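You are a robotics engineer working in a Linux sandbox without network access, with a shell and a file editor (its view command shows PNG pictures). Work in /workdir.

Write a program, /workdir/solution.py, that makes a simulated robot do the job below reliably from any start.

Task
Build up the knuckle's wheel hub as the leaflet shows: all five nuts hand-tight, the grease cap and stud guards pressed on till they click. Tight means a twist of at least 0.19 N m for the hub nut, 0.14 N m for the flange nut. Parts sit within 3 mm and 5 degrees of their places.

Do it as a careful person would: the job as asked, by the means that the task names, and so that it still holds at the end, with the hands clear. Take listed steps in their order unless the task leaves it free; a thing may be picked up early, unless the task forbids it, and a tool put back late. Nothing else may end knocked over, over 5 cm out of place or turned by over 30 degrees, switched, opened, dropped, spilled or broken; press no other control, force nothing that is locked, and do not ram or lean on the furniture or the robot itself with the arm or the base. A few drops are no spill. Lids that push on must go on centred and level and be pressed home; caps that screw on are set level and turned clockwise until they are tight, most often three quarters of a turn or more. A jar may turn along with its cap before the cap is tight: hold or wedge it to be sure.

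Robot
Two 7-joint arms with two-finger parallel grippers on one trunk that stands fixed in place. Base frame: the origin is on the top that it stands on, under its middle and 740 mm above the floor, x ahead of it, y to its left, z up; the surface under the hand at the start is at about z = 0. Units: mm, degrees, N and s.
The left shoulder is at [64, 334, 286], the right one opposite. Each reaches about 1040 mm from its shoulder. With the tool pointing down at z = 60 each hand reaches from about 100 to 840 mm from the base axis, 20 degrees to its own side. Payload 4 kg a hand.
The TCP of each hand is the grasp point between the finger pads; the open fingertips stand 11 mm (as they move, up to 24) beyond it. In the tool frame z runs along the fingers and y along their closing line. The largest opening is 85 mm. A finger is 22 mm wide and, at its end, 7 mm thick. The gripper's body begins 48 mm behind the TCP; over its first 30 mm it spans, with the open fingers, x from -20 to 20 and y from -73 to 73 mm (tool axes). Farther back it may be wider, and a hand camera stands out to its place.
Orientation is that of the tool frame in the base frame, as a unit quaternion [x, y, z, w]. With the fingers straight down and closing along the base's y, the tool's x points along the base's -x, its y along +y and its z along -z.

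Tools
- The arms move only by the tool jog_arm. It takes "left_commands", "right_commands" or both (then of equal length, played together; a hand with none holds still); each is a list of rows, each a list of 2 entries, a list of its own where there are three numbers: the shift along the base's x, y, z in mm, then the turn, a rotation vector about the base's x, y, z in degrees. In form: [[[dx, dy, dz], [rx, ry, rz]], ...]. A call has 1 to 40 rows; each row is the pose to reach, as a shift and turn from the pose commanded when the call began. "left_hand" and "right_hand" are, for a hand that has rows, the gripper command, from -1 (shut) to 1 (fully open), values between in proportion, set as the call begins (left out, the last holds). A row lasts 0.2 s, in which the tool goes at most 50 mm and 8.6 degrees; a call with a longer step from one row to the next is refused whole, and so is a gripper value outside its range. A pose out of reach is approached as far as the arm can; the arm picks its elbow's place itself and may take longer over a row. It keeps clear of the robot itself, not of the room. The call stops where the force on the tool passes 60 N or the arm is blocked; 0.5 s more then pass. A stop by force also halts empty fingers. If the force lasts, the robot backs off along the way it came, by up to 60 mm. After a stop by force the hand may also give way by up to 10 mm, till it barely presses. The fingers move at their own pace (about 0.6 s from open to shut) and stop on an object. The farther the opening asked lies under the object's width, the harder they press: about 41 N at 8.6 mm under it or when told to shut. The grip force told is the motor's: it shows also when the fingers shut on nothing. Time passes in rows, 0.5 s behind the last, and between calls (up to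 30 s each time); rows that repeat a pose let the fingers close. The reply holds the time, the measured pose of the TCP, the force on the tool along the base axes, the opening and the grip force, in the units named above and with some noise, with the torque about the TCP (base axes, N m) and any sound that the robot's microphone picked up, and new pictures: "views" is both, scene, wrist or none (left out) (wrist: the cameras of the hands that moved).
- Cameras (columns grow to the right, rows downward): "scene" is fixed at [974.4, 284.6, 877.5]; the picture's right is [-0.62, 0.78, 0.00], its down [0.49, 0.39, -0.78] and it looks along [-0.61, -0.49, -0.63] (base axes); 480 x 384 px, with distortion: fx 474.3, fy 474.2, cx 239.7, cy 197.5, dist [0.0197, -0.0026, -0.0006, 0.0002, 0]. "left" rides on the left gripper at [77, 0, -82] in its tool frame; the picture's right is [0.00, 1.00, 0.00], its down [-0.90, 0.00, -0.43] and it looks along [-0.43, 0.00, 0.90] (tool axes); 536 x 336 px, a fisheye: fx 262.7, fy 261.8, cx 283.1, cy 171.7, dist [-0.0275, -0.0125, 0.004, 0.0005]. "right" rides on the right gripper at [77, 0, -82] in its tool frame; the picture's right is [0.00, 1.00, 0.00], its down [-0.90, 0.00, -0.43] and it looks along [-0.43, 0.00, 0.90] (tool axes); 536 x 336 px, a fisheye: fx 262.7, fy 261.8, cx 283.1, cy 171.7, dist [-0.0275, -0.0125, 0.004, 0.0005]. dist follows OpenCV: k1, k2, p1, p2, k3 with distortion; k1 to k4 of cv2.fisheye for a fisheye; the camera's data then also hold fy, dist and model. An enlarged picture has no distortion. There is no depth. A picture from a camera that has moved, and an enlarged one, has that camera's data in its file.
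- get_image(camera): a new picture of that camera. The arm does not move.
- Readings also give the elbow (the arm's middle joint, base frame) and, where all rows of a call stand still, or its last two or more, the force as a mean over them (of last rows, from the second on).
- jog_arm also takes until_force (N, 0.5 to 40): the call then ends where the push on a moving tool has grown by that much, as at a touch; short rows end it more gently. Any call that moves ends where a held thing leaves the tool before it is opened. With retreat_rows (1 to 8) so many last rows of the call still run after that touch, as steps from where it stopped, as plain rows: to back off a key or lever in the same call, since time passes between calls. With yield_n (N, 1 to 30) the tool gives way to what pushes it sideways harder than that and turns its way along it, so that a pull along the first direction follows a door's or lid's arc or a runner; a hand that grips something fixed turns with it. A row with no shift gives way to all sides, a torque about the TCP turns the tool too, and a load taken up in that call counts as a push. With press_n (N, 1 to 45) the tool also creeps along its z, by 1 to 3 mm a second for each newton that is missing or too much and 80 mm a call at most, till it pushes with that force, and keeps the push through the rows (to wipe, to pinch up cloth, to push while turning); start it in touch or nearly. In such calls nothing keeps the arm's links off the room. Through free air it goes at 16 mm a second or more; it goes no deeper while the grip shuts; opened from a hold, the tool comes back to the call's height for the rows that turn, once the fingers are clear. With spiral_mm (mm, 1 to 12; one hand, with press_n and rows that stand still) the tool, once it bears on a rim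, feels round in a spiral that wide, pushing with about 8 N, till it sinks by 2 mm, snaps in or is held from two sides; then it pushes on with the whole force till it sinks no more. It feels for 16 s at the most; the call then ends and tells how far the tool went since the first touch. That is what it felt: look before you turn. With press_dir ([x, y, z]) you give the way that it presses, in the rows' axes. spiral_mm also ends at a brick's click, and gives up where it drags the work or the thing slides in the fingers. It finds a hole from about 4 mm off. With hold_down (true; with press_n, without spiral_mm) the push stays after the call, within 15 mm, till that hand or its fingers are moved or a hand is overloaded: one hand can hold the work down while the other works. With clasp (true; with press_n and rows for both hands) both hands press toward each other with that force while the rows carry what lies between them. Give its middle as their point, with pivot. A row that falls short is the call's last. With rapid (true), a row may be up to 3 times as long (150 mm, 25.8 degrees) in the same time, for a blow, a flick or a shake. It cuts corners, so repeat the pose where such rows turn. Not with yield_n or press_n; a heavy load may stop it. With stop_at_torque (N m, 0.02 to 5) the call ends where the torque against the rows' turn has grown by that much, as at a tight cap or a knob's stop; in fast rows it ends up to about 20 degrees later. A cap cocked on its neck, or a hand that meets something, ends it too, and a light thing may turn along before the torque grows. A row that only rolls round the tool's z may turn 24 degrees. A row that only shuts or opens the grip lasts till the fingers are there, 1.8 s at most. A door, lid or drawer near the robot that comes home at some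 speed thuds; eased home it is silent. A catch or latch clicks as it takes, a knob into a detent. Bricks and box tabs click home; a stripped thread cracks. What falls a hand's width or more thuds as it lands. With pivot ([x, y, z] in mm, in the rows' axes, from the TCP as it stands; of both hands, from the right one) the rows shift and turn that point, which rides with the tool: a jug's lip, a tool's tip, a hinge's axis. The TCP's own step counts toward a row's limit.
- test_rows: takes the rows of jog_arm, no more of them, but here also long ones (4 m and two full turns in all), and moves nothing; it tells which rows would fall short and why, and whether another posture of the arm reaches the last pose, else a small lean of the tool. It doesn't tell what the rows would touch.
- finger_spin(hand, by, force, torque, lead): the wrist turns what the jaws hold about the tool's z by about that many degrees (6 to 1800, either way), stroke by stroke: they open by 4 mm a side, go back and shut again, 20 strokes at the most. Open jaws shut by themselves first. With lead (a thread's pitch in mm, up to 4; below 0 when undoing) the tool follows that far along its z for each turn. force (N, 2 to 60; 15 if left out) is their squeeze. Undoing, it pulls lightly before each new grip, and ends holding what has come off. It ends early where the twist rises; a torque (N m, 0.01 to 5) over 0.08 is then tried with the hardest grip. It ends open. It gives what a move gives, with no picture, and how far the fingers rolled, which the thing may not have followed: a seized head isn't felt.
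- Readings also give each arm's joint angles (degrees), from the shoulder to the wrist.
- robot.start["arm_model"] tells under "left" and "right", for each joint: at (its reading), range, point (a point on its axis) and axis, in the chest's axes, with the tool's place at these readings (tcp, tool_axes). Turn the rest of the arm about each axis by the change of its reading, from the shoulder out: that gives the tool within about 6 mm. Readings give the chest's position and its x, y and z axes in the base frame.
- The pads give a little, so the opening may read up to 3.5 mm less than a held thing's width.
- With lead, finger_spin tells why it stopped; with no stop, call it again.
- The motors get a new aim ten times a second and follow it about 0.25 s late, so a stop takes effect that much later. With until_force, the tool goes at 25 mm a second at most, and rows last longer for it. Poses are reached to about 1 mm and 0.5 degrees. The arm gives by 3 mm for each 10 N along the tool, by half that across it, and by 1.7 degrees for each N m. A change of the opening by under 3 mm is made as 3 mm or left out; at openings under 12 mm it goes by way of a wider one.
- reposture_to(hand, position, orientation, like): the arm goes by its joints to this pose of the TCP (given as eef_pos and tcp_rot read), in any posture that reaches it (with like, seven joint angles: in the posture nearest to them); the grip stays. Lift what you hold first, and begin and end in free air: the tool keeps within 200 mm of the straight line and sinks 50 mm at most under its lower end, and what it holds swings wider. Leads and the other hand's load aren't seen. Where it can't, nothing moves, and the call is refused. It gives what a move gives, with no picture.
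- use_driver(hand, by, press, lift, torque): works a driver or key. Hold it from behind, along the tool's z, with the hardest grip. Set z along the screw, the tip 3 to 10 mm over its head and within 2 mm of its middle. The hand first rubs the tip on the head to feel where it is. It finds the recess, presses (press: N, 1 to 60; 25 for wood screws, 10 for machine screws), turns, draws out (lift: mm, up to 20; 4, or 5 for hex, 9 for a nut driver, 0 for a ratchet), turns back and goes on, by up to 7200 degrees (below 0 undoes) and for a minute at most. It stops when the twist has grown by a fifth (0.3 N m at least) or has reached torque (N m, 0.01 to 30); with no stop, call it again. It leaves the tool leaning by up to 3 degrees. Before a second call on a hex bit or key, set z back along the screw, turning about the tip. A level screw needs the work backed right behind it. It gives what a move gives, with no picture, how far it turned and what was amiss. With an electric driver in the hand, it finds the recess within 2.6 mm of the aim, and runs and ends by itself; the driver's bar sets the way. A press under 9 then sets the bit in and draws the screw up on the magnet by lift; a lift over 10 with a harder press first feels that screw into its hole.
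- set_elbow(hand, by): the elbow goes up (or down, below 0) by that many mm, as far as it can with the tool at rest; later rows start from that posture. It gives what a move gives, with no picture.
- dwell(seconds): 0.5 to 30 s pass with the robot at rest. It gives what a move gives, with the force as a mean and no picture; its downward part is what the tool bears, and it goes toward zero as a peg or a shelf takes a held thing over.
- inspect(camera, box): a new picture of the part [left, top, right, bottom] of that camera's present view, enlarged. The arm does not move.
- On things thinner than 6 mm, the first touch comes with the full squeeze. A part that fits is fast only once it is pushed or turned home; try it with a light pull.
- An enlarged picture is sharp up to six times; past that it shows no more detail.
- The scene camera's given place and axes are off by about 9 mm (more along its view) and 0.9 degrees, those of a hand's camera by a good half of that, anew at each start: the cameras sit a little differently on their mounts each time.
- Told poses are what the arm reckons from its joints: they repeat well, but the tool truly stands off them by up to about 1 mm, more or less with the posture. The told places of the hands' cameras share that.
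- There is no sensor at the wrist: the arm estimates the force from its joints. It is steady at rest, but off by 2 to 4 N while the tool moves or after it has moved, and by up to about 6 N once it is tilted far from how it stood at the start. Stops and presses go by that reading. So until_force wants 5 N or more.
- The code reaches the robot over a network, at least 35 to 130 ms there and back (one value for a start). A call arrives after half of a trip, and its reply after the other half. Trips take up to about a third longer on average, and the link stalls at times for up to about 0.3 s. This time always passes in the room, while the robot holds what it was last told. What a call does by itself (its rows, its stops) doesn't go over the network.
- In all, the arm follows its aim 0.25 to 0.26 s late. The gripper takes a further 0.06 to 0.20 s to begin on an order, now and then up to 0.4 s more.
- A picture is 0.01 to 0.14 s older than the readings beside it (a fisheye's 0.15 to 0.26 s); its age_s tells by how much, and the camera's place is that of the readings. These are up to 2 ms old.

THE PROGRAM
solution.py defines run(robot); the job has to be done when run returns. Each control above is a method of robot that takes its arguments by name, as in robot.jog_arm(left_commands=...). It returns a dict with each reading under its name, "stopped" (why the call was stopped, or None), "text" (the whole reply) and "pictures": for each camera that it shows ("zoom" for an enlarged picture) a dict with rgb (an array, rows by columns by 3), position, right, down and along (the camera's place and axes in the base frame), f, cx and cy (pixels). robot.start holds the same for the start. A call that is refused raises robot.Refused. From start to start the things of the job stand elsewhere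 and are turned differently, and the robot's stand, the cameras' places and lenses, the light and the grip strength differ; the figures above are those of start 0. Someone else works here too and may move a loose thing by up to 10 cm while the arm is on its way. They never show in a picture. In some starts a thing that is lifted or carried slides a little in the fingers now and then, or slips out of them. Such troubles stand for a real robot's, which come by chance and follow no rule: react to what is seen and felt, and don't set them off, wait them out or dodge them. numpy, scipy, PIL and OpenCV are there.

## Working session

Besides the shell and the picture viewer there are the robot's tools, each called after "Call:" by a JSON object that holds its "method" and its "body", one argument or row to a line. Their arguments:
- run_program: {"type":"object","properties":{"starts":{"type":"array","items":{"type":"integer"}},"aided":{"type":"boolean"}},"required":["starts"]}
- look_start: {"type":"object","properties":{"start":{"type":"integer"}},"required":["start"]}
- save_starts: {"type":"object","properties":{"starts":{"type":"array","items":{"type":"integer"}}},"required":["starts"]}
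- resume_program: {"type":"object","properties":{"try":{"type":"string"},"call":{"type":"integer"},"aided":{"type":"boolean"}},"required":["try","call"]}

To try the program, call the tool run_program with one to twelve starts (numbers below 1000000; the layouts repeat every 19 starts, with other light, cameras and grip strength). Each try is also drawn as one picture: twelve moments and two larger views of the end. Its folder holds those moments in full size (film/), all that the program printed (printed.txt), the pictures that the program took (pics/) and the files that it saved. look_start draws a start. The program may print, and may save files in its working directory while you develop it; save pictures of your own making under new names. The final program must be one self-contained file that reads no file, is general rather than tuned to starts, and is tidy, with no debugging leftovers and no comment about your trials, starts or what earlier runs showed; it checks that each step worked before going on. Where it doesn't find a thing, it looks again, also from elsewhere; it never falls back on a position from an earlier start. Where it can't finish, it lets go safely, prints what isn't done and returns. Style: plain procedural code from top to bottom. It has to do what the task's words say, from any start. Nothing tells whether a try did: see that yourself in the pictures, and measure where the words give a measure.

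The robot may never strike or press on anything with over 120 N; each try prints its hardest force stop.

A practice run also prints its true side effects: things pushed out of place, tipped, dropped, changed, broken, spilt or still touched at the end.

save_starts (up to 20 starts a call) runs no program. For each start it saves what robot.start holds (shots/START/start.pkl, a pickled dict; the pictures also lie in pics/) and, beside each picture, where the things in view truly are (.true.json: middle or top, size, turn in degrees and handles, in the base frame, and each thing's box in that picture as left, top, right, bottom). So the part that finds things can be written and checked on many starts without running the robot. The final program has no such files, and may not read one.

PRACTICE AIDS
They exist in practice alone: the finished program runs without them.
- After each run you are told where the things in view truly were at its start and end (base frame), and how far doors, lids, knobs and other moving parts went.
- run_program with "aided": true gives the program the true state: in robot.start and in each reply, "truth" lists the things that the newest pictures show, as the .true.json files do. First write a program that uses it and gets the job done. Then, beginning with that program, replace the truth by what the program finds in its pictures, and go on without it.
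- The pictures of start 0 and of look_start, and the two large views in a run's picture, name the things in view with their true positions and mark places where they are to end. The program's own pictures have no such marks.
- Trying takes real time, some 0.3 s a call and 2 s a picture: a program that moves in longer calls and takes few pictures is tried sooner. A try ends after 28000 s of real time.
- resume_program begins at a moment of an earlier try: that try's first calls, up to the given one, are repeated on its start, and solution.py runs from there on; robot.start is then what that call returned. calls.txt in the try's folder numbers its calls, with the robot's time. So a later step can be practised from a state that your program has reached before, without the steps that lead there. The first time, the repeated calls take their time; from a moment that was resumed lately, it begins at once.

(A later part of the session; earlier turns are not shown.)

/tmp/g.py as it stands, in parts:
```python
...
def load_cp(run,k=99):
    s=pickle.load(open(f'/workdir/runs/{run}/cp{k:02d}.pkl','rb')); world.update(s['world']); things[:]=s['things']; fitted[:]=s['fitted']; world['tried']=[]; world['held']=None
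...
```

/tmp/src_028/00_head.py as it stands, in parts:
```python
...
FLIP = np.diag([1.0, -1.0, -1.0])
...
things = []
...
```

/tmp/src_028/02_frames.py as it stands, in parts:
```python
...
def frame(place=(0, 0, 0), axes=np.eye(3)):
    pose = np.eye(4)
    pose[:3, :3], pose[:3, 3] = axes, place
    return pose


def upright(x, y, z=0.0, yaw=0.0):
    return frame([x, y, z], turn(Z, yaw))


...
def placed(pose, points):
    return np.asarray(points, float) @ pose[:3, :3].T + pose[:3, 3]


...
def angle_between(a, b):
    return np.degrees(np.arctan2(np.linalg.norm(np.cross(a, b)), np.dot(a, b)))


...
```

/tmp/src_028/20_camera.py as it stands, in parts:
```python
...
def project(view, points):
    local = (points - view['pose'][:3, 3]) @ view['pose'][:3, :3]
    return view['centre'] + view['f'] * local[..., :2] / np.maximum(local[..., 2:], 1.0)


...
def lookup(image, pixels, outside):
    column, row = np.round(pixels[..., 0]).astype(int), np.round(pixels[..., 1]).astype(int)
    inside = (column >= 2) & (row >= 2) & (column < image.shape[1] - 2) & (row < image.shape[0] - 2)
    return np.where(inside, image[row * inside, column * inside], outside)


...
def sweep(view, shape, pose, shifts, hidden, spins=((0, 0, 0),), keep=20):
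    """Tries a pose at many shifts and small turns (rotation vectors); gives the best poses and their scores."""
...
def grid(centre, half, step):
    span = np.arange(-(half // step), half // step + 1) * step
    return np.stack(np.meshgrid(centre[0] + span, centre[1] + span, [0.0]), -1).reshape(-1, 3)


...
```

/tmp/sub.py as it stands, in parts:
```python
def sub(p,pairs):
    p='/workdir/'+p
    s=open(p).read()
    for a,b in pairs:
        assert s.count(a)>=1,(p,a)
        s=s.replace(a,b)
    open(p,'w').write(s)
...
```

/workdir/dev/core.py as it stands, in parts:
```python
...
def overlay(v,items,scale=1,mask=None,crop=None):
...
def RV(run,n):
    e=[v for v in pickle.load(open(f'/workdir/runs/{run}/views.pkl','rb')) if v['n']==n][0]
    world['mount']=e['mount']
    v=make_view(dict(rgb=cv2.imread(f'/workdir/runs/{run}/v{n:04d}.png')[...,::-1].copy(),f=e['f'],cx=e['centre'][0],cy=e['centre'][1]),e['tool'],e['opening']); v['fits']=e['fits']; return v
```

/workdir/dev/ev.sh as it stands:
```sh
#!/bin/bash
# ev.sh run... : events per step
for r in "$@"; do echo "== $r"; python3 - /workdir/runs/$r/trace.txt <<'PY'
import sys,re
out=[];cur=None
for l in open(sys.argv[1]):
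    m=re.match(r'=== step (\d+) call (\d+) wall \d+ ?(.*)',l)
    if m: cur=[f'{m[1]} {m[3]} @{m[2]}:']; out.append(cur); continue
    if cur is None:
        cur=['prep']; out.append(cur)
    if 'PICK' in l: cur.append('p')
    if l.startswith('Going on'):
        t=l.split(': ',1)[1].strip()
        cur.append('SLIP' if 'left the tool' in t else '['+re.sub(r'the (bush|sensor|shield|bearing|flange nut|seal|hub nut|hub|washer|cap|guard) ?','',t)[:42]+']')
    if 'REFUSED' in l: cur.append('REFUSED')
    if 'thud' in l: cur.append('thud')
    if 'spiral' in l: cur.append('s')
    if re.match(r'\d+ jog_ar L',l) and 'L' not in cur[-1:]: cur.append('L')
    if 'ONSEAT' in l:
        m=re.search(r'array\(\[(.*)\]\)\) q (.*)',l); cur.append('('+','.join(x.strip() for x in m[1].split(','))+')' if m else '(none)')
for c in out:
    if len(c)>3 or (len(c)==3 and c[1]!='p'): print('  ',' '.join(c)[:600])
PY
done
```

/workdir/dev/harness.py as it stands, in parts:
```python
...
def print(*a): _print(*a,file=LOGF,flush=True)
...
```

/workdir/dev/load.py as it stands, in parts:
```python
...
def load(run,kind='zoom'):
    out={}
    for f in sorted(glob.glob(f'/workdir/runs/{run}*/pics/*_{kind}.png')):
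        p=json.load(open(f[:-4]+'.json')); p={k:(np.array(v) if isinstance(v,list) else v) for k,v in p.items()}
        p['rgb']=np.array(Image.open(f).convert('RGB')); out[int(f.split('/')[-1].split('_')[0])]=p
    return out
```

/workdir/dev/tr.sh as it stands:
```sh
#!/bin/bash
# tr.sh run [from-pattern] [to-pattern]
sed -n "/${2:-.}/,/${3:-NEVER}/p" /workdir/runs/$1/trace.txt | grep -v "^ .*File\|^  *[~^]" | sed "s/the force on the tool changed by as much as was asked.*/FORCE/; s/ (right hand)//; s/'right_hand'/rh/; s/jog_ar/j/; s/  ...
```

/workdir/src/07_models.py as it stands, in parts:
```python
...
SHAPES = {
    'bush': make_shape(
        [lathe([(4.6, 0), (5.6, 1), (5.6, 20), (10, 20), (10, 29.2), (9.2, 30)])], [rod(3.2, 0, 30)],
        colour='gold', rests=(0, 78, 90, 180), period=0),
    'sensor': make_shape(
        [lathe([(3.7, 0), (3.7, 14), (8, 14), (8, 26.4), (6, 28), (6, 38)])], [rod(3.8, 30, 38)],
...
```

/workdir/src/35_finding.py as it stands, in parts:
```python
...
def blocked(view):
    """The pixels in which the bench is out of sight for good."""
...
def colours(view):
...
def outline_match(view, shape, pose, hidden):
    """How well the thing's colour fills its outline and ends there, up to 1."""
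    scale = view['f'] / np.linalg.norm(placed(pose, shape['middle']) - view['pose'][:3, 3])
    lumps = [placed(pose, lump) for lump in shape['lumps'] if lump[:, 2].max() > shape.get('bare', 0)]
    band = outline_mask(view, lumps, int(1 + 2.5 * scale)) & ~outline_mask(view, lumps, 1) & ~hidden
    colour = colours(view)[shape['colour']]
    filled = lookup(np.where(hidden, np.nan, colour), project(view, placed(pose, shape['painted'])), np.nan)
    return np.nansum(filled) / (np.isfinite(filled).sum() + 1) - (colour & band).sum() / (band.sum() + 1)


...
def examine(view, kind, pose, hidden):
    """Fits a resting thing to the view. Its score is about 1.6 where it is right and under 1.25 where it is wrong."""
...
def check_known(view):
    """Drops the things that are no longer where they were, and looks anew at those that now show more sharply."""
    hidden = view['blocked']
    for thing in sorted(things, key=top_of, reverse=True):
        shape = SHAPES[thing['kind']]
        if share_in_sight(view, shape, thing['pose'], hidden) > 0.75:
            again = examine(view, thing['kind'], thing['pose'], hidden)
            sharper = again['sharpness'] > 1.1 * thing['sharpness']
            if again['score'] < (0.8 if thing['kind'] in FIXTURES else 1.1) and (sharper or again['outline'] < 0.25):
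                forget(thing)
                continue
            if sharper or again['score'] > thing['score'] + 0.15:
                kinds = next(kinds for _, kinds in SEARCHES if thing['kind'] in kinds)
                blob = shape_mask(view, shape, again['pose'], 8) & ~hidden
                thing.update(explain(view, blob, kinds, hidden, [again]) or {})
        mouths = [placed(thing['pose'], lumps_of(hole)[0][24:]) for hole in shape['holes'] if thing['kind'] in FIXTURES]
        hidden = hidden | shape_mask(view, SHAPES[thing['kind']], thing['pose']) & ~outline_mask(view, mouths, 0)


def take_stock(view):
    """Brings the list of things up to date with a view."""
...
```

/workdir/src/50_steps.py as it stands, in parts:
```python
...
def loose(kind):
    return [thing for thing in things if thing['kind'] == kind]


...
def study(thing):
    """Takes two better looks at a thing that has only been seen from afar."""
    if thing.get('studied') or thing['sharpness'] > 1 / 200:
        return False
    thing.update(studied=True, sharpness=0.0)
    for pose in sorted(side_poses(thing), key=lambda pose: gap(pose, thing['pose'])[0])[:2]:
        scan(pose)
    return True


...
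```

Call:
{"method": "resume_program", "body": {
  "try": "028_start88",
  "call": 467,
  "aided": true
}}

```text
start 88: the program ran to its end; ended at 1947 s after 121 calls; force stops 0; side effects: none; picture: runs/031_start88/film.png
truly, at the start (base frame, mm): splash shield middle [225.0, -552.0, 8.0], turned 124.0 degrees; bearing unit middle [431.0, -491.0, 24.0], turned 41.0 degrees; grease seal middle [444.0, -682.0, 4.0], turned 132.0 degrees; wheel hub middle [219.0, 34.0, 34.0], turned 108.0 degrees; hub washer middle [215.0, 85.0, 14.0], turned 90.0 degrees; guide bush middle [354.0, -136.0, 15.0], turned 124.0 degrees; guide bush middle [144.0, 149.0, 15.0], turned -73.0 degrees; speed sensor middle [205.0, -283.0, 29.0], turned -10.0 degrees; flange nut middle [154.0, -113.0, 7.0], turned -106.0 degrees; flange nut middle [346.0, 178.0, 7.0], turned 4.0 degrees; flange nut middle [431.0, -367.0, 7.0], turned 138.0 degrees; flange nut middle [468.0, -273.0, 7.0], turned -92.0 degrees; hub nut middle [399.0, 77.0, 7.0], turned 106.0 degrees; grease cap middle [480.0, -108.0, 12.0], turned -148.0 degrees; stud guard middle [455.0, -196.0, 13.0], turned 44.0 degrees; stud guard middle [394.0, -185.0, 13.0], turned 124.0 degrees
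truly, at the end (base frame, mm): splash shield middle [298.0, -316.0, 237.0], turned 90.0 degrees; bearing unit middle [315.0, -300.0, 231.0], turned 90.0 degrees; grease seal middle [315.0, -300.0, 255.0], turned 176.0 degrees; wheel hub middle [315.0, -300.0, 250.0], turned 0.0 degrees; hub washer middle [315.0, -300.0, 277.0], turned 108.0 degrees; guide bush middle [405.0, -234.0, 220.0], turned 122.0 degrees; guide bush middle [405.0, -362.0, 220.0], turned -163.0 degrees; speed sensor middle [274.0, -213.0, 237.0], turned 160.0 degrees; flange nut middle [351.0, -257.0, 243.0], turned -145.0 degrees; flange nut middle [279.0, -343.0, 243.0], turned -30.0 degrees; flange nut middle [279.0, -257.0, 243.0], turned -168.0 degrees; flange nut middle [351.0, -343.0, 243.0], turned -82.0 degrees; hub nut middle [399.0, 77.0, 7.0], turned 106.0 degrees; grease cap middle [480.0, -108.0, 12.0], turned -148.0 degrees; stud guard middle [455.0, -196.0, 13.0], turned 44.0 degrees; stud guard middle [394.0, -185.0, 13.0], turned 124.0 degrees
finished at 1945.5 wall 2082
```

```bash
cd /workdir; dev/ev.sh 031_start88
```

```text
== 031_start88
   11 washer @456: p [is no longer where it was] L [is not in the fingers] L p [is not in the fingers] L p (0.9,0.5,0.4)
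```

```bash
cd /workdir; dev/tr.sh 029_start77 "=== step 1" | grep -v "^[0-9]* \(j\|repost\|set_el\) " | cut -c1-160 | head -90
```

```text
=== step 1 call 103 wall 188 bush
 PICK bush [466.5 -204.1 -0.1] yaw 0.0 axis [0. -0.] tilt 0 slant 5 askew 5
108 look
 TRUTH guide bush [466.0, -202.0, 15.0] 147.0 180 [0.0, 30.0]
 GONE bush [466.5 -204.1 -0.1]
 NEW bush [465. -201.2 31.8] tilt 180 s 1.66
Going on after trouble with the bush: the bush is no longer where it was
112 look
 TRUTH guide bush [466.0, -202.0, 15.0] 147.0 180 [0.0, 30.0]
116 look
 TRUTH guide bush [466.0, -202.0, 15.0] 147.0 180 [0.0, 30.0]
 PICK bush [466. -203.7 29.6] yaw 180.0 axis [-0. -0.] tilt 180 slant 50 askew 130
125 look
 TRUTH guide bush [466.0, -202.0, 15.0] 147.0 180 [0.0, 30.0]
 GONE bush [466. -203.7 29.6]
Going on after trouble with the bush: the bush is no longer where it was
130 look
 TRUTH guide bush [466.0, -202.0, 15.0] 147.0 180 [0.0, 30.0]
 NEW bush [467.1 -204.5 0.] tilt 0 s 1.69
 PICK bush [467.1 -204.5 0.] yaw 0.0 axis [0. -0.] tilt 0 slant 5 askew 5
135 look
 TRUTH guide bush [466.0, -202.0, 15.0] 147.0 180 [0.0, 30.0]
 GONE bush [467.1 -204.5 0.]
 NEW bush [465. -201.6 31.7] tilt 180 s 1.66
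Going on after trouble with the bush: the bush is no longer where it was
139 look
 TRUTH guide bush [466.0, -202.0, 15.0] 147.0 180 [0.0, 30.0]
143 look
 TRUTH guide bush [466.0, -202.0, 15.0] 147.0 180 [0.0, 30.0]
 PICK bush [467.9 -205.8 29.6] yaw 180.0 axis [0. -0.] tilt 180 slant 50 askew 130
151 look
 TRUTH guide bush [466.0, -202.0, 15.0] 147.0 180 [0.0, 30.0]
 GONE bush [467.9 -205.8 29.6]
Going on after trouble with the bush: the bush is no longer where it was
158 look
 TRUTH guide bush [466.0, -202.0, 15.0] 147.0 180 [0.0, 30.0]
 NEW bush [467.2 -205.1 -0.1] tilt 0 s 1.73
 PICK bush [467.2 -205.1 -0.1] yaw 0.0 axis [0. -0.] tilt 0 slant 5 askew 5
162 look
 TRUTH guide bush [466.0, -202.0, 15.0] 147.0 180 [0.0, 30.0]
 GONE bush [467.2 -205.1 -0.1]
 NEW bush [464.9 -201.6 31.5] tilt 180 s 1.68
Going on after trouble with the bush: the bush is no longer where it was
166 look
 TRUTH guide bush [466.0, -202.0, 15.0] 147.0 180 [0.0, 30.0]
 NEW bush [478.9 -222.5 6.] tilt 82 s 1.66
170 look
 TRUTH guide bush [466.0, -202.0, 15.0] 147.0 180 [0.0, 30.0]
 PICK bush [478.9 -222.5 6.] yaw 120.2 axis [-29.3 48.6] tilt 82 slant 32 askew 50
174 look
 TRUTH guide bush [466.0, -202.0, 15.0] 147.0 180 [0.0, 30.0]
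 GONE bush [478.9 -222.5 6.]
 NEW bush [464.8 -201.4 30.8] tilt 180 s 1.49
Going on after trouble with the bush: the bush is no longer where it was
180 look
 TRUTH guide bush [466.0, -202.0, 15.0] 147.0 180 [0.0, 30.0]
 NEW bush [476.7 -219.9 5.5] tilt 80 s 1.65
184 look
 TRUTH guide bush [466.0, -202.0, 15.0] 147.0 180 [0.0, 30.0]
 PICK bush [476.7 -219.9 5.5] yaw 120.5 axis [-29.3 48.2] tilt 80 slant 30 askew 50
188 look
 TRUTH guide bush [466.0, -202.0, 15.0] 147.0 180 [0.0, 30.0]
 GONE bush [476.7 -219.9 5.5]
 NEW bush [464. -200.9 30.6] tilt 180 s 1.42
Going on after trouble with the bush: the bush is no longer where it was
194 look
 TRUTH guide bush [466.0, -202.0, 15.0] 147.0 180 [0.0, 30.0]
 NEW bush [476.8 -219.6 5.4] tilt 80 s 1.67
198 look
 TRUTH guide bush [466.0, -202.0, 15.0] 147.0 180 [0.0, 30.0]
 PICK bush [476.8 -219.6 5.4] yaw 120.6 axis [-29.6 48.1] tilt 80 slant 10 askew 70
202 look
 TRUTH guide bush [466.0, -202.0, 15.0] 147.0 180 [0.0, 30.0]
 GONE bush [476.8 -219.6 5.4]
 NEW bush [464.9 -201.4 32.] tilt 180 s 1.69
Going on after trouble with the bush: the bush is no longer where it was
 PICK bush [464.9 -201.4 32.] yaw -180.0 axis [-0. 0.] tilt 180 slant 50 askew 130
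206 look
 TRUTH guide bush [466.0, -202.0, 15.0] 147.0 180 [0.0, 30.0]
211 look
 TRUTH guide bush [466.0, -202.0, 45.0] 147.0 180 [30.0, 60.0]
 INHAND bush shift [-0.5 -0.1 -0.4] turn [-0. -0.1 -0.6] rel [153.2 96.3 62.2] yaw -179.9 axis [-0. 0.3] q 0.64
 PICK bush [368.6 -746.6 15.9] yaw 150.4 axis [-28.4 -49.8] tilt 90 slant 50 askew 40
221 look
 TRUTH guide bush [363.0, -760.0, 8.0] -162.0 78 [-6.0, 23.0]
226 look
 TRUTH guide bush [362.0, -759.0, 39.0] -160.0 78 [24.0, 53.0]
 INHAND bush shift [-7.1 0.2 4.5] turn [0. -12.3 0.5] rel [52.8 -449. 38.3] yaw 161.7 axis [-28.2 -48.4] q 0.78
229 look
 TRUTH guide bush [406.0, -363.0, 248.0] -100.0 0 [233.0, 263.0]
```

```bash
cd /workdir; dev/tr.sh 031_start88 "=== step 11" | grep -v "^[0-9]* \(repost\|set_el\) " | awk '!/^[0-9]+ j L?[0-9]+ t/' | cut -c1-200 | head -120
```

```text
=== step 11 call 456 wall 1800 washer
 PICK washer [215.1 85.2 11.3] yaw 0.0 axis [0. -0.] tilt 0 slant 0 askew 0
459 j 15 {rh: -0.01} t1683 [219.8 82.6 128.5] F [1.2 0.7 0.2] op 42.5 0 q3 -3 
460 look
 TRUTH hub washer [220.0, 64.0, 8.0] 102.0 24 [-1.0, 17.0]
 GONE washer [215.1 85.2 11.3]
Going on after trouble with the washer: the washer is no longer where it was
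465 look
 TRUTH hub washer [220.0, 64.0, 8.0] 102.0 24 [-1.0, 17.0]
 NEW washer [218.7 64.4 4.8] tilt 23 s 1.64
471 look
 TRUTH hub washer [220.0, 64.0, 8.0] 102.0 24 [-1.0, 17.0]
476 look
 TRUTH hub washer [220.0, 64.0, 8.0] 102.0 24 [-1.0, 17.0]
482 j L21 {'left_hand': -0.01} t1735 [219.7 57.4 51.2] F [0.7 -1.1 0.5] op 42.5 0 q3 0 
484 j L3 {'until_force': 14} t1738 [219.6 57.8 31.7] F [1.4 -0.2 1.7] op 42.5 0 q3 0 
485 j L4 {'press_n': 8, 'press_dir': [0, 0, -1]} t1739 [219. 56.5 30.1] F [-0.7 -0.4 7.] op 42.7 1 q3 0 
486 j L1 {'left_hand': -1.0} t1740 [220.5 56.2 31.2] F [2.2 -0.9 9.] op 0.0 25 q3 0 
487 j L1 {'left_hand': -0.01} t1742 [220.3 56. 31.4] F [1.2 -0.1 0.3] op 42.5 0 q3 1 
Going on after trouble with the washer: the washer is not in the fingers
494 look
 TRUTH hub washer [215.0, 60.0, 5.0] 111.0 14 [-1.0, 12.0]
498 look
 TRUTH hub washer [215.0, 60.0, 5.0] 111.0 14 [-1.0, 12.0]
 NEW washer [214.8 60.9 4.9] tilt 19 s 1.67
504 look
 TRUTH hub washer [215.0, 60.0, 5.0] 111.0 14 [-1.0, 12.0]
508 look
 TRUTH hub washer [215.0, 60.0, 5.0] 111.0 14 [-1.0, 12.0]
 PICK washer [214.8 61.1 2.3] yaw -99.0 axis [1.7 -15.6] tilt 16 slant 10 askew 20
512 j 16 {rh: -0.01} t1812 [223. 57.7 119.6] F [0.3 0.6 1.4] op 42.5 0 q3 -13 
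513 look
 TRUTH hub washer [215.0, 60.0, 5.0] 111.0 14 [-1.0, 12.0]
515 j 3 {'until_force': 14} t1817 [215.4 55.3 27.5] F [-1.1 0.8 1.4] op 42.5 0 q3 -12 
516 j 4 {'press_n': 8, 'press_dir': [0, 0, -1]} t1818 [216. 55. 25.6] F [-1.4 -0.3 7.5] op 42.7 1 q3 -12 
517 j 1 {rh: -1.0} t1820 [217.2 53.2 27.8] F [2. -5.8 12.8] op 10.1 35 q3 -12 
518 j 1 {rh: -0.01} t1822 [216.5 51.2 30.8] F [-0.3 0.6 -0.2] op 42.5 0 q3 -12 
Going on after trouble with the washer: the washer is not in the fingers
523 look
 TRUTH hub washer [203.0, 61.0, 5.0] 105.0 12 [-1.0, 11.0]
527 look
 TRUTH hub washer [203.0, 61.0, 5.0] 105.0 12 [-1.0, 11.0]
 NEW washer [203.3 61.7 5.1] tilt 17 s 1.63
533 look
 TRUTH hub washer [203.0, 61.0, 5.0] 105.0 12 [-1.0, 11.0]
537 look
 TRUTH hub washer [203.0, 61.0, 5.0] 105.0 12 [-1.0, 11.0]
543 j L21 {'left_hand': -0.01} t1886 [201.1 56.6 46.] F [1.6 -1.8 1.3] op 42.5 0 q3 0 
544 j L3 {'until_force': 14} t1888 [200.6 57.9 27.] F [1.5 -0.6 0.5] op 42.5 0 q3 1 
545 j L4 {'press_n': 8, 'press_dir': [0, 0, -1]} t1889 [201.2 57.2 24.1] F [2. -0.1 7.8] op 42.7 1 q3 1 
546 j L1 {'left_hand': -1.0} t1890 [201.7 55.8 25.4] F [1.8 -1.8 9.] op 31.9 34 q3 1 
549 j L8 {'until_force': 8} t1897 [435. -10.5 23.8] F [-0.1 -0.1 2.5] op 31.9 34 q3 -2 stopped in row 8 (left hand): FORCE
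550 j L1 {'left_hand': -0.06} t1898 [435. -10.5 23.7] F [0. -0.5 1.8] op 40.3 0 q3 -2 
 PICK washer [435. -10.2 1.] yaw -90.3 axis [0. 0.] tilt 0 slant 0 askew 0
556 j 16 {rh: -0.01} t1920 [432.2 -13. 116.4] F [-0.5 0.4 2.4] op 42.5 0 q3 -2 
557 look
561 j 3 {'until_force': 14} t1926 [434.5 -10.8 23.8] F [0.3 1.7 0.9] op 42.5 0 q3 -2 
562 j 4 {'press_n': 8, 'press_dir': [0, 0, -1]} t1927 [434.5 -10.6 21.6] F [-1.7 0.2 8.9] op 42.7 0 q3 -2 
563 j 1 {rh: -1.0} t1928 [435.4 -10.4 23.1] F [-1.2 0.1 10.2] op 31.9 35 q3 -2 
566 look
 INHAND washer shift [-0.4 -0.1 -0.3] turn [0. -0.4 0.] rel [118.8 288. 31.5] yaw -90.7 axis [0.5 0.4] q 0.64
568 look
 TRUTH hub washer [315.0, -300.0, 301.0] 108.0 0 [300.0, 303.0]
 INHAND washer shift [-0. 0. -0.] turn [-0. -0.1 -0.] rel [-0.3 -0.2 299.6] yaw -120.0 axis [-0. 0.2] q 0.66
570 j 6 {'until_force': 10} t1939 [315.9 -299.6 302.2] F [-1.5 1.1 6.5] op 31.9 34 q3 12 
571 look
 TRUTH hub washer [316.0, -300.0, 281.0] 107.0 0 [279.0, 282.0]
 INHAND washer shift [-0.2 0. -0.1] turn [-0. -1.4 -0.] rel [0.1 0.2 279.2] yaw -120.0 axis [1.4 0.2] q 0.61
572 j 1 {rh: -0.06} t1941 [315.9 -299.6 302.2] F [-0.3 1. 1.2] op 40.8 0 q3 12 
576 look
 TRUTH hub washer [315.0, -300.0, 277.0] 108.0 0 [276.0, 279.0]
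 ONSEAT washer ('[0.5 0.1 276.9] yaw -0.0 axis [-0.2 -0.3]', array([0.9, 0.5, 0.4])) q 0.60
=== step 12 call 576 wall 2082 hub nut
finished at 1945.5 wall 2082
=== step 99 call 576 wall 2082 
```

```bash
cd /workdir; export OMP_NUM_THREADS=1 OPENBLAS_NUM_THREADS=1; cat > /tmp/c.py <<'E'
exec(open('/tmp/g.py').read())
run='029_start77'; load_cp(run,1); ims=[]; ns=[108,112,116,125,130,143,151,166,206]
P=frame([466,-202,30],FLIP)
for n in ns:
    v=RV(run,n); v['blocked']=blocked(v); at_=np.array([466,-202,15.])
    t=examine(v,'bush',P,v['blocked']); u=examine(v,'bush',upright(466,-202),v['blocked'])
    print(n,'down',t['pose'][:3,3],'%.2f %.2f %.2f'%(t['score'],t['outline'],t['shown']),'up',u['pose'][:3,3],'%.2f %.2f'%(u['score'],u['outline']), 'ray %.0f'%angle_between(at_-v['pose'][:3,3],-Z))
    c=project(v,at_).astype(int); s=v['f']/np.linalg.norm(at_-v['pose'][:3,3]); r=int(30*s)
    im=overlay(v,[('bush',t['pose'])],2,v['blocked'])
    im=cv2.getRectSubPix(im,(4*r,4*r),(2.*c[0],2.*c[1])); ims.append(cv2.resize(im,(380,380),interpolation=cv2.INTER_AREA))
cv2.imwrite('/tmp/s.png',np.vstack([np.hstack(ims[i:i+3]) for i in (0,3,6)])[...,::-1])
E
python3 /tmp/c.py
```

```text
108 down [ 464.99 -201.21   31.75] 1.65 0.96 1.00 up [ 466.35 -202.34    0.03] 0.59 0.42 ray 23
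112 down [ 465.84 -203.46   29.81] 1.67 1.00 1.00 up [ 466.21 -204.02    0.28] 0.62 0.29 ray 38
116 down [ 465.18 -200.06   30.27] 1.72 0.99 1.00 up [ 467.14 -203.49   -0.19] 1.50 0.88 ray 22
125 down [ 466.42 -201.82   29.56] 0.95 0.60 1.00 up [ 467.54 -203.08   -1.52] 1.08 0.60 ray 8
130 down [ 463.8  -200.65   29.93] 1.68 0.92 1.00 up [ 465.29 -202.44   -0.32] 1.35 0.77 ray 15
143 down [ 465.74 -199.69   30.3 ] 1.73 0.99 1.00 up [ 467.66 -203.11   -0.21] 1.49 0.85 ray 22
151 down [ 466.23 -201.84   29.81] 0.87 0.52 1.00 up [ 467.36 -203.38   -2.65] 0.84 0.47 ray 10
166 down [ 467.92 -204.26   30.18] 1.64 0.99 1.00 up [ 464.3  -199.46   -0.65] 1.22 0.76 ray 38
206 down [ 466.6  -201.71   30.54] 1.34 0.64 1.00 up [ 466.84 -203.15   -0.86] 0.95 0.61 ray 7
```

View /tmp/s.png

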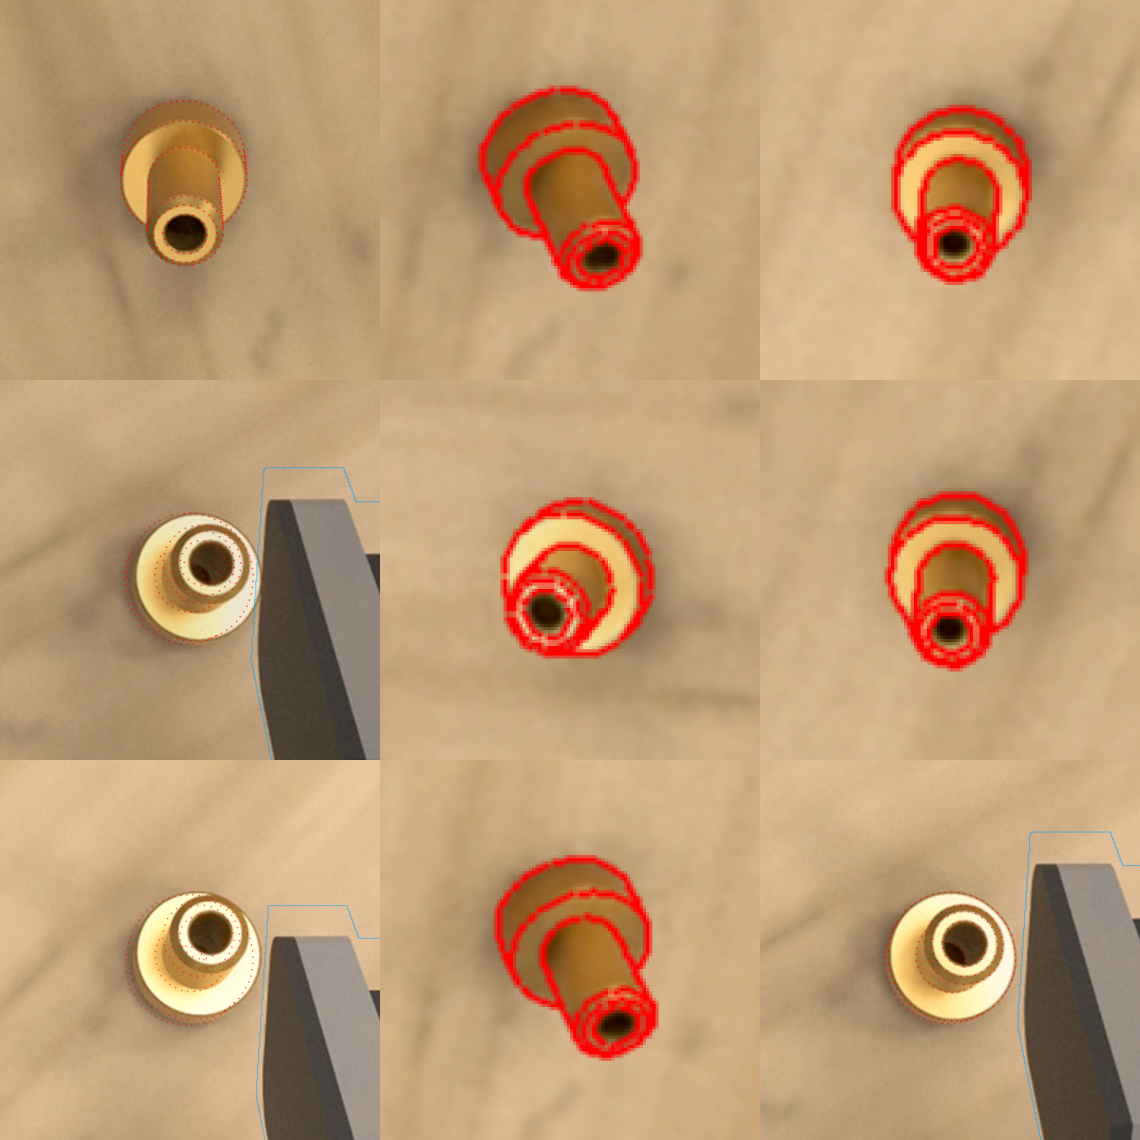

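```bash
cd /workdir; export OMP_NUM_THREADS=1 OPENBLAS_NUM_THREADS=1; grep -h -B6 "left the tool" runs/02[2-9]*/trace.txt runs/03*/trace.txt | grep "^[0-9]* jog.*left the tool" | sed 's/  */ /g' | cut -c1-150 | sort -u -k5 | head -60; cat > /tmp/c.py <<'E'
import glob,cv2,numpy as np
for r in sorted(glob.glob('/workdir/runs/02[68]_*')):
    out=[]
    for f in sorted(glob.glob(r+'/v*.png'))[7:18]:
        im=cv2.imread(f)[...,::-1]; out.append([(im[...,0]>=250).mean(),np.median(im[...,0])])
    print(r[-12:],np.round(np.max(out,0),3))
E
python3 /tmp/c.py
```

```text
443 jog_ar 1 {'right_hand': -1.0} t1572 [273. -97.4 26.5] F [-0.4 0.7 1.5] op 0.0 18 q3 9 stopped in row 1 (right hand): the held thing left the tool
463 jog_ar 1 {'right_hand': -1.0} t1663 [214.5 88.1 38.6] F [0.6 0.8 1.3] op 0.0 26 q3 -5 stopped in row 1 (right hand): the held thing left the tool
108 jog_ar 1 {'right_hand': -1.0} t199 [312.9 245. 28.3] F [0.7 0. 0.1] op 0.0 16 q3 -3 stopped in row 1 (right hand): the held thing left the tool
124 jog_ar 1 {'right_hand': -1.0} t233 [181.6 215.4 26. ] F [-1.6 1.5 0.3] op 0.0 20 q3 -4 stopped in row 1 (right hand): the held thing left the tool
132 jog_ar 1 {'right_hand': -1.0} t256 [389.9 216.3 28.2] F [-1.2 1.9 -1.1] op 0.0 35 q3 -6 stopped in row 1 (right hand): the held thing left the too
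291 jog_ar 1 {'right_hand': -1.0} t765 [ 155.9 -156.7 36.7] F [-0.5 -1. 1.7] op 0.0 26 q3 -3 stopped in row 1 (right hand): the held thing left the to
86 jog_ar 7 {'until_force': 15} t159 [218. -68.7 52.7] F [-0.1 1.4 0.4] op 0.0 30 q3 3 stopped in row 2 (right hand): the held thing left the tool
89 jog_ar 7 {'until_force': 15} t162 [217.6 -67.8 59. ] F [0.4 0.8 2. ] op 0.0 33 q3 2 stopped in row 3 (right hand): the held thing left the tool
103 jog_ar 7 {'until_force': 15} t196 [222.5 -68.1 55.6] F [ 0.2 0.2 -1.3] op 0.0 27 q3 -7 stopped in row 3 (right hand): the held thing left the tool
118 jog_ar 7 {'until_force': 15} t222 [217.7 -66.6 59.6] F [ 1.2 0.3 -1. ] op 0.0 30 q3 -7 stopped in row 3 (right hand): the held thing left the tool
135 jog_ar 7 {'until_force': 15} t258 [221.9 -68. 55.2] F [ 2.8 1.5 -1.2] op 0.0 31 q3 -8 stopped in row 3 (right hand): the held thing left the tool
455 jog_ar 13 t1629 [ 133.7 -153.7 157. ] F [-3.1 0.4 -1.6] op 0.0 20 q3 -4 stopped in row 8 (right hand): the held thing left the tool
298 jog_ar 10 t1123 [ 173.7 -146. 127.9] F [0.2 0.4 0.7] op 0.0 18 q3 -9 stopped in row 6 (right hand): the held thing left the tool
154 jog_ar 6 t281 [ 225.1 -444.7 226.1] F [ 0. -1.2 0. ] op 0.0 21 q3 -1 heard: thud | stopped in row 1 (right hand): the held thing left the tool
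161 jog_ar 7 t319 [ 280.1 -632.6 143.4] F [-0.6 -1.4 -0.7] op 0.0 29 q3 -6 stopped in row 7 (right hand): the held thing left the tool
350 jog_ar 24 t1328 [ 295.2 -183.2 392.6] F [-3. 1.1 -1.2] op 8.1 3 q3 9 stopped in row 23 (right hand): the held thing left the tool
404 jog_ar 10 t1494 [ 314.9 -308.5 385.6] F [0.1 0. 1.4] op 0.0 17 q3 44 stopped in row 10 (right hand): the held thing left the tool
456 jog_ar 13 t1600 [ 322. -162.8 326.2] F [-0.9 -1. 0. ] op 0.0 28 q3 14 stopped in row 6 (right hand): the held thing left the tool
84 jog_ar 3 t165 [ 354.5 -133.5 77.4] F [-1.5 -1.4 -1.3] op 0.0 27 q3 -10 stopped in row 3 (right hand): the held thing left the tool
139 jog_ar 18 t253 [ 364.3 -471.6 187.3] F [-0.1 -0.2 -0.7] op 0.0 24 q3 -7 heard: thud | stopped in row 8 (right hand): the held thing left the tool
271 jog_ar 9 t587 [ 369.3 -211.6 300.3] F [-0.8 0. 0.3] op 0.0 29 q3 1 heard: thud | stopped in row 9 (right hand): the held thing left the tool
320 jog_ar 8 t1174 [ 402.3 -337.5 319.5] F [ 0.4 -0.8 -0.3] op 0.0 28 q3 -4 heard: thud | stopped in row 7 (right hand): the held thing left the tool
355 jog_ar 15 t1246 [ 410.2 -639.9 57.1] F [ 0.1 -0.8 1.3] op 0.0 28 q3 19 stopped in row 15 (right hand): the held thing left the tool
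211 jog_ar 17 t412 [ 412.5 -615.1 82.6] F [-0.8 -0.3 -0.9] op 0.0 21 q3 1 stopped in row 1 (right hand): the held thing left the tool
209 jog_ar 3 t410 [ 412.6 -615.2 82.8] F [-0.9 -0.4 -0.7] op 31.9 2 q3 1 stopped in row 3 (right hand): the held thing left the tool
164 jog_ar 14 t297 [ 433.9 -414.7 82.6] F [-1.2 0. -0.2] op 0.0 32 q3 -2 stopped in row 1 (right hand): the held thing left the tool
163 jog_ar 3 t296 [ 434. -414.7 82.6] F [-1.2 -0.1 -0.2] op 26.5 3 q3 -2 stopped in row 3 (right hand): the held thing left the tool
284 jog_ar 24 t920 [ 451.2 -292.4 264. ] F [-0.6 -0.6 0.9] op 0.0 27 q3 -12 heard: thud | stopped in row 14 (right hand): the held thing left the tool
533 jog_ar L15 t1904 [ 89.7 -106.9 122.2] F [ 0. -0.1 0.3] op 0.0 29 q3 -9 stopped in row 6 (left hand): the held thing left the tool
99 jog_ar 10 t192 [132.7 -84.8 149.6] F [ 0.2 0.4 -1. ] op 0.0 28 q3 -15 stopped in row 7 (right hand): the held thing left the tool
122 jog_ar L12 t256 [136.9 -74.8 149.3] F [0.2 1.1 1.2] op 0.0 33 q3 -8 stopped in row 8 (left hand): the held thing left the tool
117 jog_ar 4 t212 [159.7 193.9 37.5] F [-1. 1.1 -1.1] op 0.0 16 q3 -22 stopped in row 4 (right hand): the held thing left the tool
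128 jog_ar 3 t234 [163.2 188.3 29.2] F [-0.9 1.4 0.3] op 0.0 0 q3 -8 stopped in row 2 (right hand): the held thing left the tool
116 jog_ar 4 t215 [181.6 209.7 39.2] F [-1.7 1. 0. ] op 0.0 18 q3 -4 stopped in row 3 (right hand): the held thing left the tool
111 jog_ar 7 t201 [220.2 -65.4 92.9] F [-1.4 0.4 0.1] op 0.0 31 q3 -28 stopped in row 7 (right hand): the held thing left the tool
390 jog_ar 23 t1464 [258.7 -86.7 214.3] F [-0.4 -1.3 0.4] op 0.0 21 q3 6 heard: thud | stopped in row 11 (right hand): the held thing left the tool
163 jog_ar 3 t305 [302.8 234. 44.6] F [ 2. 0.2 -1.9] op 0.0 21 q3 -6 stopped in row 3 (right hand): the held thing left the tool
154 jog_ar 3 t286 [305.2 234.8 42.2] F [ 2. 1.2 -1.1] op 0.0 21 q3 -4 stopped in row 3 (right hand): the held thing left the tool
100 jog_ar 3 t181 [307.6 236. 46.1] F [ 3.1 0. -1.5] op 0.0 21 q3 -2 stopped in row 3 (right hand): the held thing left the tool
109 jog_ar 3 t199 [311.7 242. 47. ] F [ 1.5 1.1 -2.1] op 0.0 20 q3 -3 stopped in row 3 (right hand): the held thing left the tool
432 jog_ar 12 t1555 [332.6 31.9 202.9] F [ 0.2 -0.1 0.2] op 0.0 25 q3 3 heard: thud | stopped in row 9 (right hand): the held thing left the tool
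170 jog_ar 3 t335 [373.8 209.7 43.8] F [-0.2 1.2 -2. ] op 0.0 26 q3 -6 stopped in row 3 (right hand): the held thing left the tool
132 jog_ar 26 t251 [374.5 -93.8 200.5] F [1.5 1.2 0.4] op 0.0 30 q3 7 heard: thud | stopped in row 15 (right hand): the held thing left the tool
124 jog_ar 3 t237 [383.7 212.2 47.8] F [-1. -0.8 -1.7] op 0.0 35 q3 -6 stopped in row 3 (right hand): the held thing left the tool
133 jog_ar 3 t257 [386.4 215.6 46.5] F [-1.8 0.6 -1.2] op 0.0 35 q3 -6 stopped in row 3 (right hand): the held thing left the tool
524 jog_ar 3 t1746 [408.9 160.3 108.6] F [-0.9 -1.3 -0.6] op 14.4 3 q3 -2 stopped in row 3 (right hand): the held thing left the tool
132 jog_ar 3 t281 [427.3 230.3 56.5] F [-1.2 -0.8 0.2] op 0.0 28 q3 -8 stopped in row 3 (right hand): the held thing left the tool
285 jog_ar 22 t1032 [434.7 12.2 128. ] F [-1.9 -0.1 0.7] op 0.0 28 q3 -3 stopped in row 6 (right hand): the held thing left the tool
286 jog_ar 22 t1035 [435. 12.3 127.5] F [-1. 2.2 -0.8] op 0.0 28 q3 -2 stopped in row 6 (right hand): the held thing left the tool
/026_start59 [1.40e-02 2.01e+02]
/026_start63 [5.40e-02 1.94e+02]
/026_start65 [2.40e-02 1.83e+02]
/026_start66 [1.20e-02 1.88e+02]
/026_start67 [6.70e-02 2.05e+02]
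/026_start68 [  0.256 240.   ]
/026_start69 [7.00e-03 1.86e+02]
/026_start73 [1.04e-01 2.14e+02]
/026_start74 [6.00e-03 1.77e+02]
/026_start75 [7.00e-03 1.86e+02]
/026_start76 [6.00e-03 1.87e+02]
/026_start95 [3.00e-03 1.71e+02]
028_start114 [3.0e-03 1.8e+02]
/028_start77 [2.40e-02 2.03e+02]
/028_start78 [2.30e-02 2.06e+02]
/028_start82 [9.00e-03 1.83e+02]
/028_start84 [2.30e-02 1.69e+02]
/028_start85 [1.10e-02 2.13e+02]
/028_start87 [3.00e-03 1.74e+02]
/028_start88 [3.70e-02 2.11e+02]
/028_start89 [2.20e-02 1.86e+02]
/028_start91 [7.0e-03 1.9e+02]
/028_start92 [  0. 166.]
/028_start94 [1.10e-02 1.89e+02]
```

```bash
cd /workdir; export OMP_NUM_THREADS=1 OPENBLAS_NUM_THREADS=1; cat > /tmp/e.py <<'E'
exec(open('/tmp/sub.py').read())
sub('src/35_finding.py',[("            again = examine(view, thing['kind'], thing['pose'], hidden)\n",
"            starts = [thing['pose']] + sweep(view, shape, thing['pose'], grid([0, 0], 5, 0.5), hidden, keep=1)[0]\n            again = max((examine(view, thing['kind'], pose, hidden) for pose in starts), key=lambda seen: seen['score'])\n"),
("    filled = lookup(np.where(hidden, np.nan, colour), project","    glare = view['rgb'][..., 1] > 238\n    filled = lookup(np.where(hidden, np.nan, colour | glare), project")])
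sub('src/50_steps.py',[("thing['sharpness'] > 1 / 200","thing['sharpness'] > 1 / 260")])
E
python3 /tmp/e.py; cat > /tmp/t.py <<'E'
exec(open('/tmp/g.py').read())
run='029_start77'; load_cp(run,1)
for n,P in ((125,frame([466,-203.7,29.6],FLIP)),(151,frame([467.9,-205.8,29.6],FLIP)),(206,frame([464.9,-201.4,32],FLIP))):
    things[:]=[t for t in things if t['kind']!='bush']+[dict(kind='bush',pose=P,score=1.6,sharpness=0)]
    v=RV(run,n); t0=time.time(); take_stock(v)
    for t in loose('bush'): print(n,t['kind'],t['pose'][:3,3],angle_between(t['pose'][:3,2],Z),'%.2f'%t['score'],'sharp %.0f'%(1/t['sharpness']),round(time.time()-t0,1))
E
python3 /tmp/t.py
cat > /tmp/replay.py <<'E'
# replays the survey views of runs with the present finder and compares with what the run found
exec(open('/tmp/g.py').read())
for run in sys.argv[1:]:
    load_cp(run,0); old=list(things); things.clear(); t0=time.time()
    ns=[v['n'] for v in pickle.load(open(f'/workdir/runs/{run}/views.pkl','rb'))]
    n0=pickle.load(open(f'/workdir/runs/{run}/cp00.pkl','rb'))['n']
    for n in [n for n in ns if n<=n0][-11:]: take_stock(RV(run,n))
    msg=[]
    for o in old:
        c=placed(o['pose'],SHAPES[o['kind']]['middle']); m=sorted([(np.linalg.norm(placed(t['pose'],SHAPES[t['kind']]['middle'])-c),i) for i,t in enumerate(things) if t['kind']==o['kind']])
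        if not m or m[0][0]>10: msg.append(f"MISS {o['kind']} {c.round()}"); continue
        t=things.pop(m[0][1])
        if m[0][0]>1.5 or angle_between(t['pose'][:3,2],o['pose'][:3,2])>4: msg.append(f"DIFF {o['kind']} {c.round()} d{m[0][0]:.1f} tilt {angle_between(o['pose'][:3,2],Z):.0f}->{angle_between(t['pose'][:3,2],Z):.0f} s{o['score']:.2f}->{t['score']:.2f}")
    msg+=[f"EXTRA {t['kind']} {t['pose'][:3,3].round()} tilt {angle_between(t['pose'][:3,2],Z):.0f} s{t['score']:.2f}" for t in things]
    print(run,'%.0fs'%(time.time()-t0),' | '.join(msg),flush=True)
E
(python3 /tmp/replay.py 028_start{114,77,78,82,85,87} 026_start{68,73} > /tmp/o1 2>&1 &  python3 /tmp/replay.py 028_start{88,92,94,84,89,91} 026_start{66,69} > /tmp/o2 2>&1; wait); cat /tmp/o1 /tmp/o2
```

```text
028_start114 21s 
028_start77 21s DIFF hub holder [214. -65.  16.] d1.9 tilt 0->0 s1.88->1.89
028_start78 21s 
028_start82 21s 
028_start85 22s 
028_start87 23s DIFF hub holder [216. -66.  18.] d3.8 tilt 0->0 s1.85->1.84 | DIFF hub nut [195. 172.   6.] d2.5 tilt 0->0 s1.88->1.80
026_start68 23s DIFF hub holder [214. -64.  17.] d3.1 tilt 0->0 s1.82->1.87 | DIFF guard [ 195. -150.   12.] d2.2 tilt 0->0 s1.74->1.70
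026_start73 26s DIFF hub nut [144. -71.   6.] d1.7 tilt 0->0 s1.85->1.76 | DIFF rack [326. -38.  13.] d3.1 tilt 0->0 s1.63->1.63
028_start88 20s DIFF hub holder [215. -65.  16.] d1.6 tilt 0->0 s1.89->1.90
028_start92 22s 
028_start94 22s 
028_start84 20s 
028_start89 25s DIFF hub holder [215. -65.  16.] d1.6 tilt 0->0 s1.88->1.89 | EXTRA bush [481.  32.   0.] tilt 0 s1.81
028_start91 28s 
026_start66 25s 
026_start69 23s DIFF hub holder [216. -66.  16.] d2.3 tilt 0->0 s1.87->1.88Traceback (most recent call last):
  File "/tmp/t.py", line 6, in <module>
    for t in loose('bush'): print(n,t['kind'],t['pose'][:3,3],angle_between(t['pose'][:3,2],Z),'%.2f'%t['score'],'sharp %.0f'%(1/t['sharpness']),round(time.time()-t0,1))
                                                                                                                               ~^~~~~~~~~~~~~~~
ZeroDivisionError: division by zero
```

```bash
cd /workdir; export OMP_NUM_THREADS=1 OPENBLAS_NUM_THREADS=1; cat > /tmp/t.py <<'E'
exec(open('/tmp/g.py').read())
run='029_start77'; load_cp(run,1); ims=[]
for n,P in ((125,frame([466,-203.7,29.6],FLIP)),(151,frame([467.9,-205.8,29.6],FLIP)),(206,frame([464.9,-201.4,32],FLIP))):
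    v=RV(run,n); hidden=blocked(v); shape=SHAPES['bush']
    for p in [P]+sweep(v, shape, P, grid([0, 0], 5, 0.5), hidden, keep=1)[0]:
        t=examine(v,'bush',p,hidden); print(n,p[:3,3],t['pose'][:3,3],'%.2f %.2f'%(t['score'],t['outline']))
    im=overlay(v,[('bush',t['pose'])],1,colours(v)['gold']|(v['rgb'][...,1]>238)); ims.append(im)
cv2.imwrite('/tmp/s.png',np.hstack(ims)[...,::-1])
E
python3 /tmp/t.py
```

```text
125 [ 466.  -203.7   29.6] [ 466.61 -202.76   29.16] 0.89 0.60
125 [ 467.  -200.7   29.6] [ 467.06 -200.88   30.4 ] 1.28 0.61
151 [ 467.9 -205.8   29.6] [ 467.73 -205.27   29.42] 0.73 0.60
151 [ 466.9 -200.8   29.6] [ 466.74 -200.76   30.6 ] 1.60 0.91
206 [ 464.9 -201.4   32. ] [ 466.64 -201.88   32.07] 1.59 0.88
206 [ 466.9 -201.9   32. ] [ 466.71 -201.98   32.94] 1.64 0.89
```

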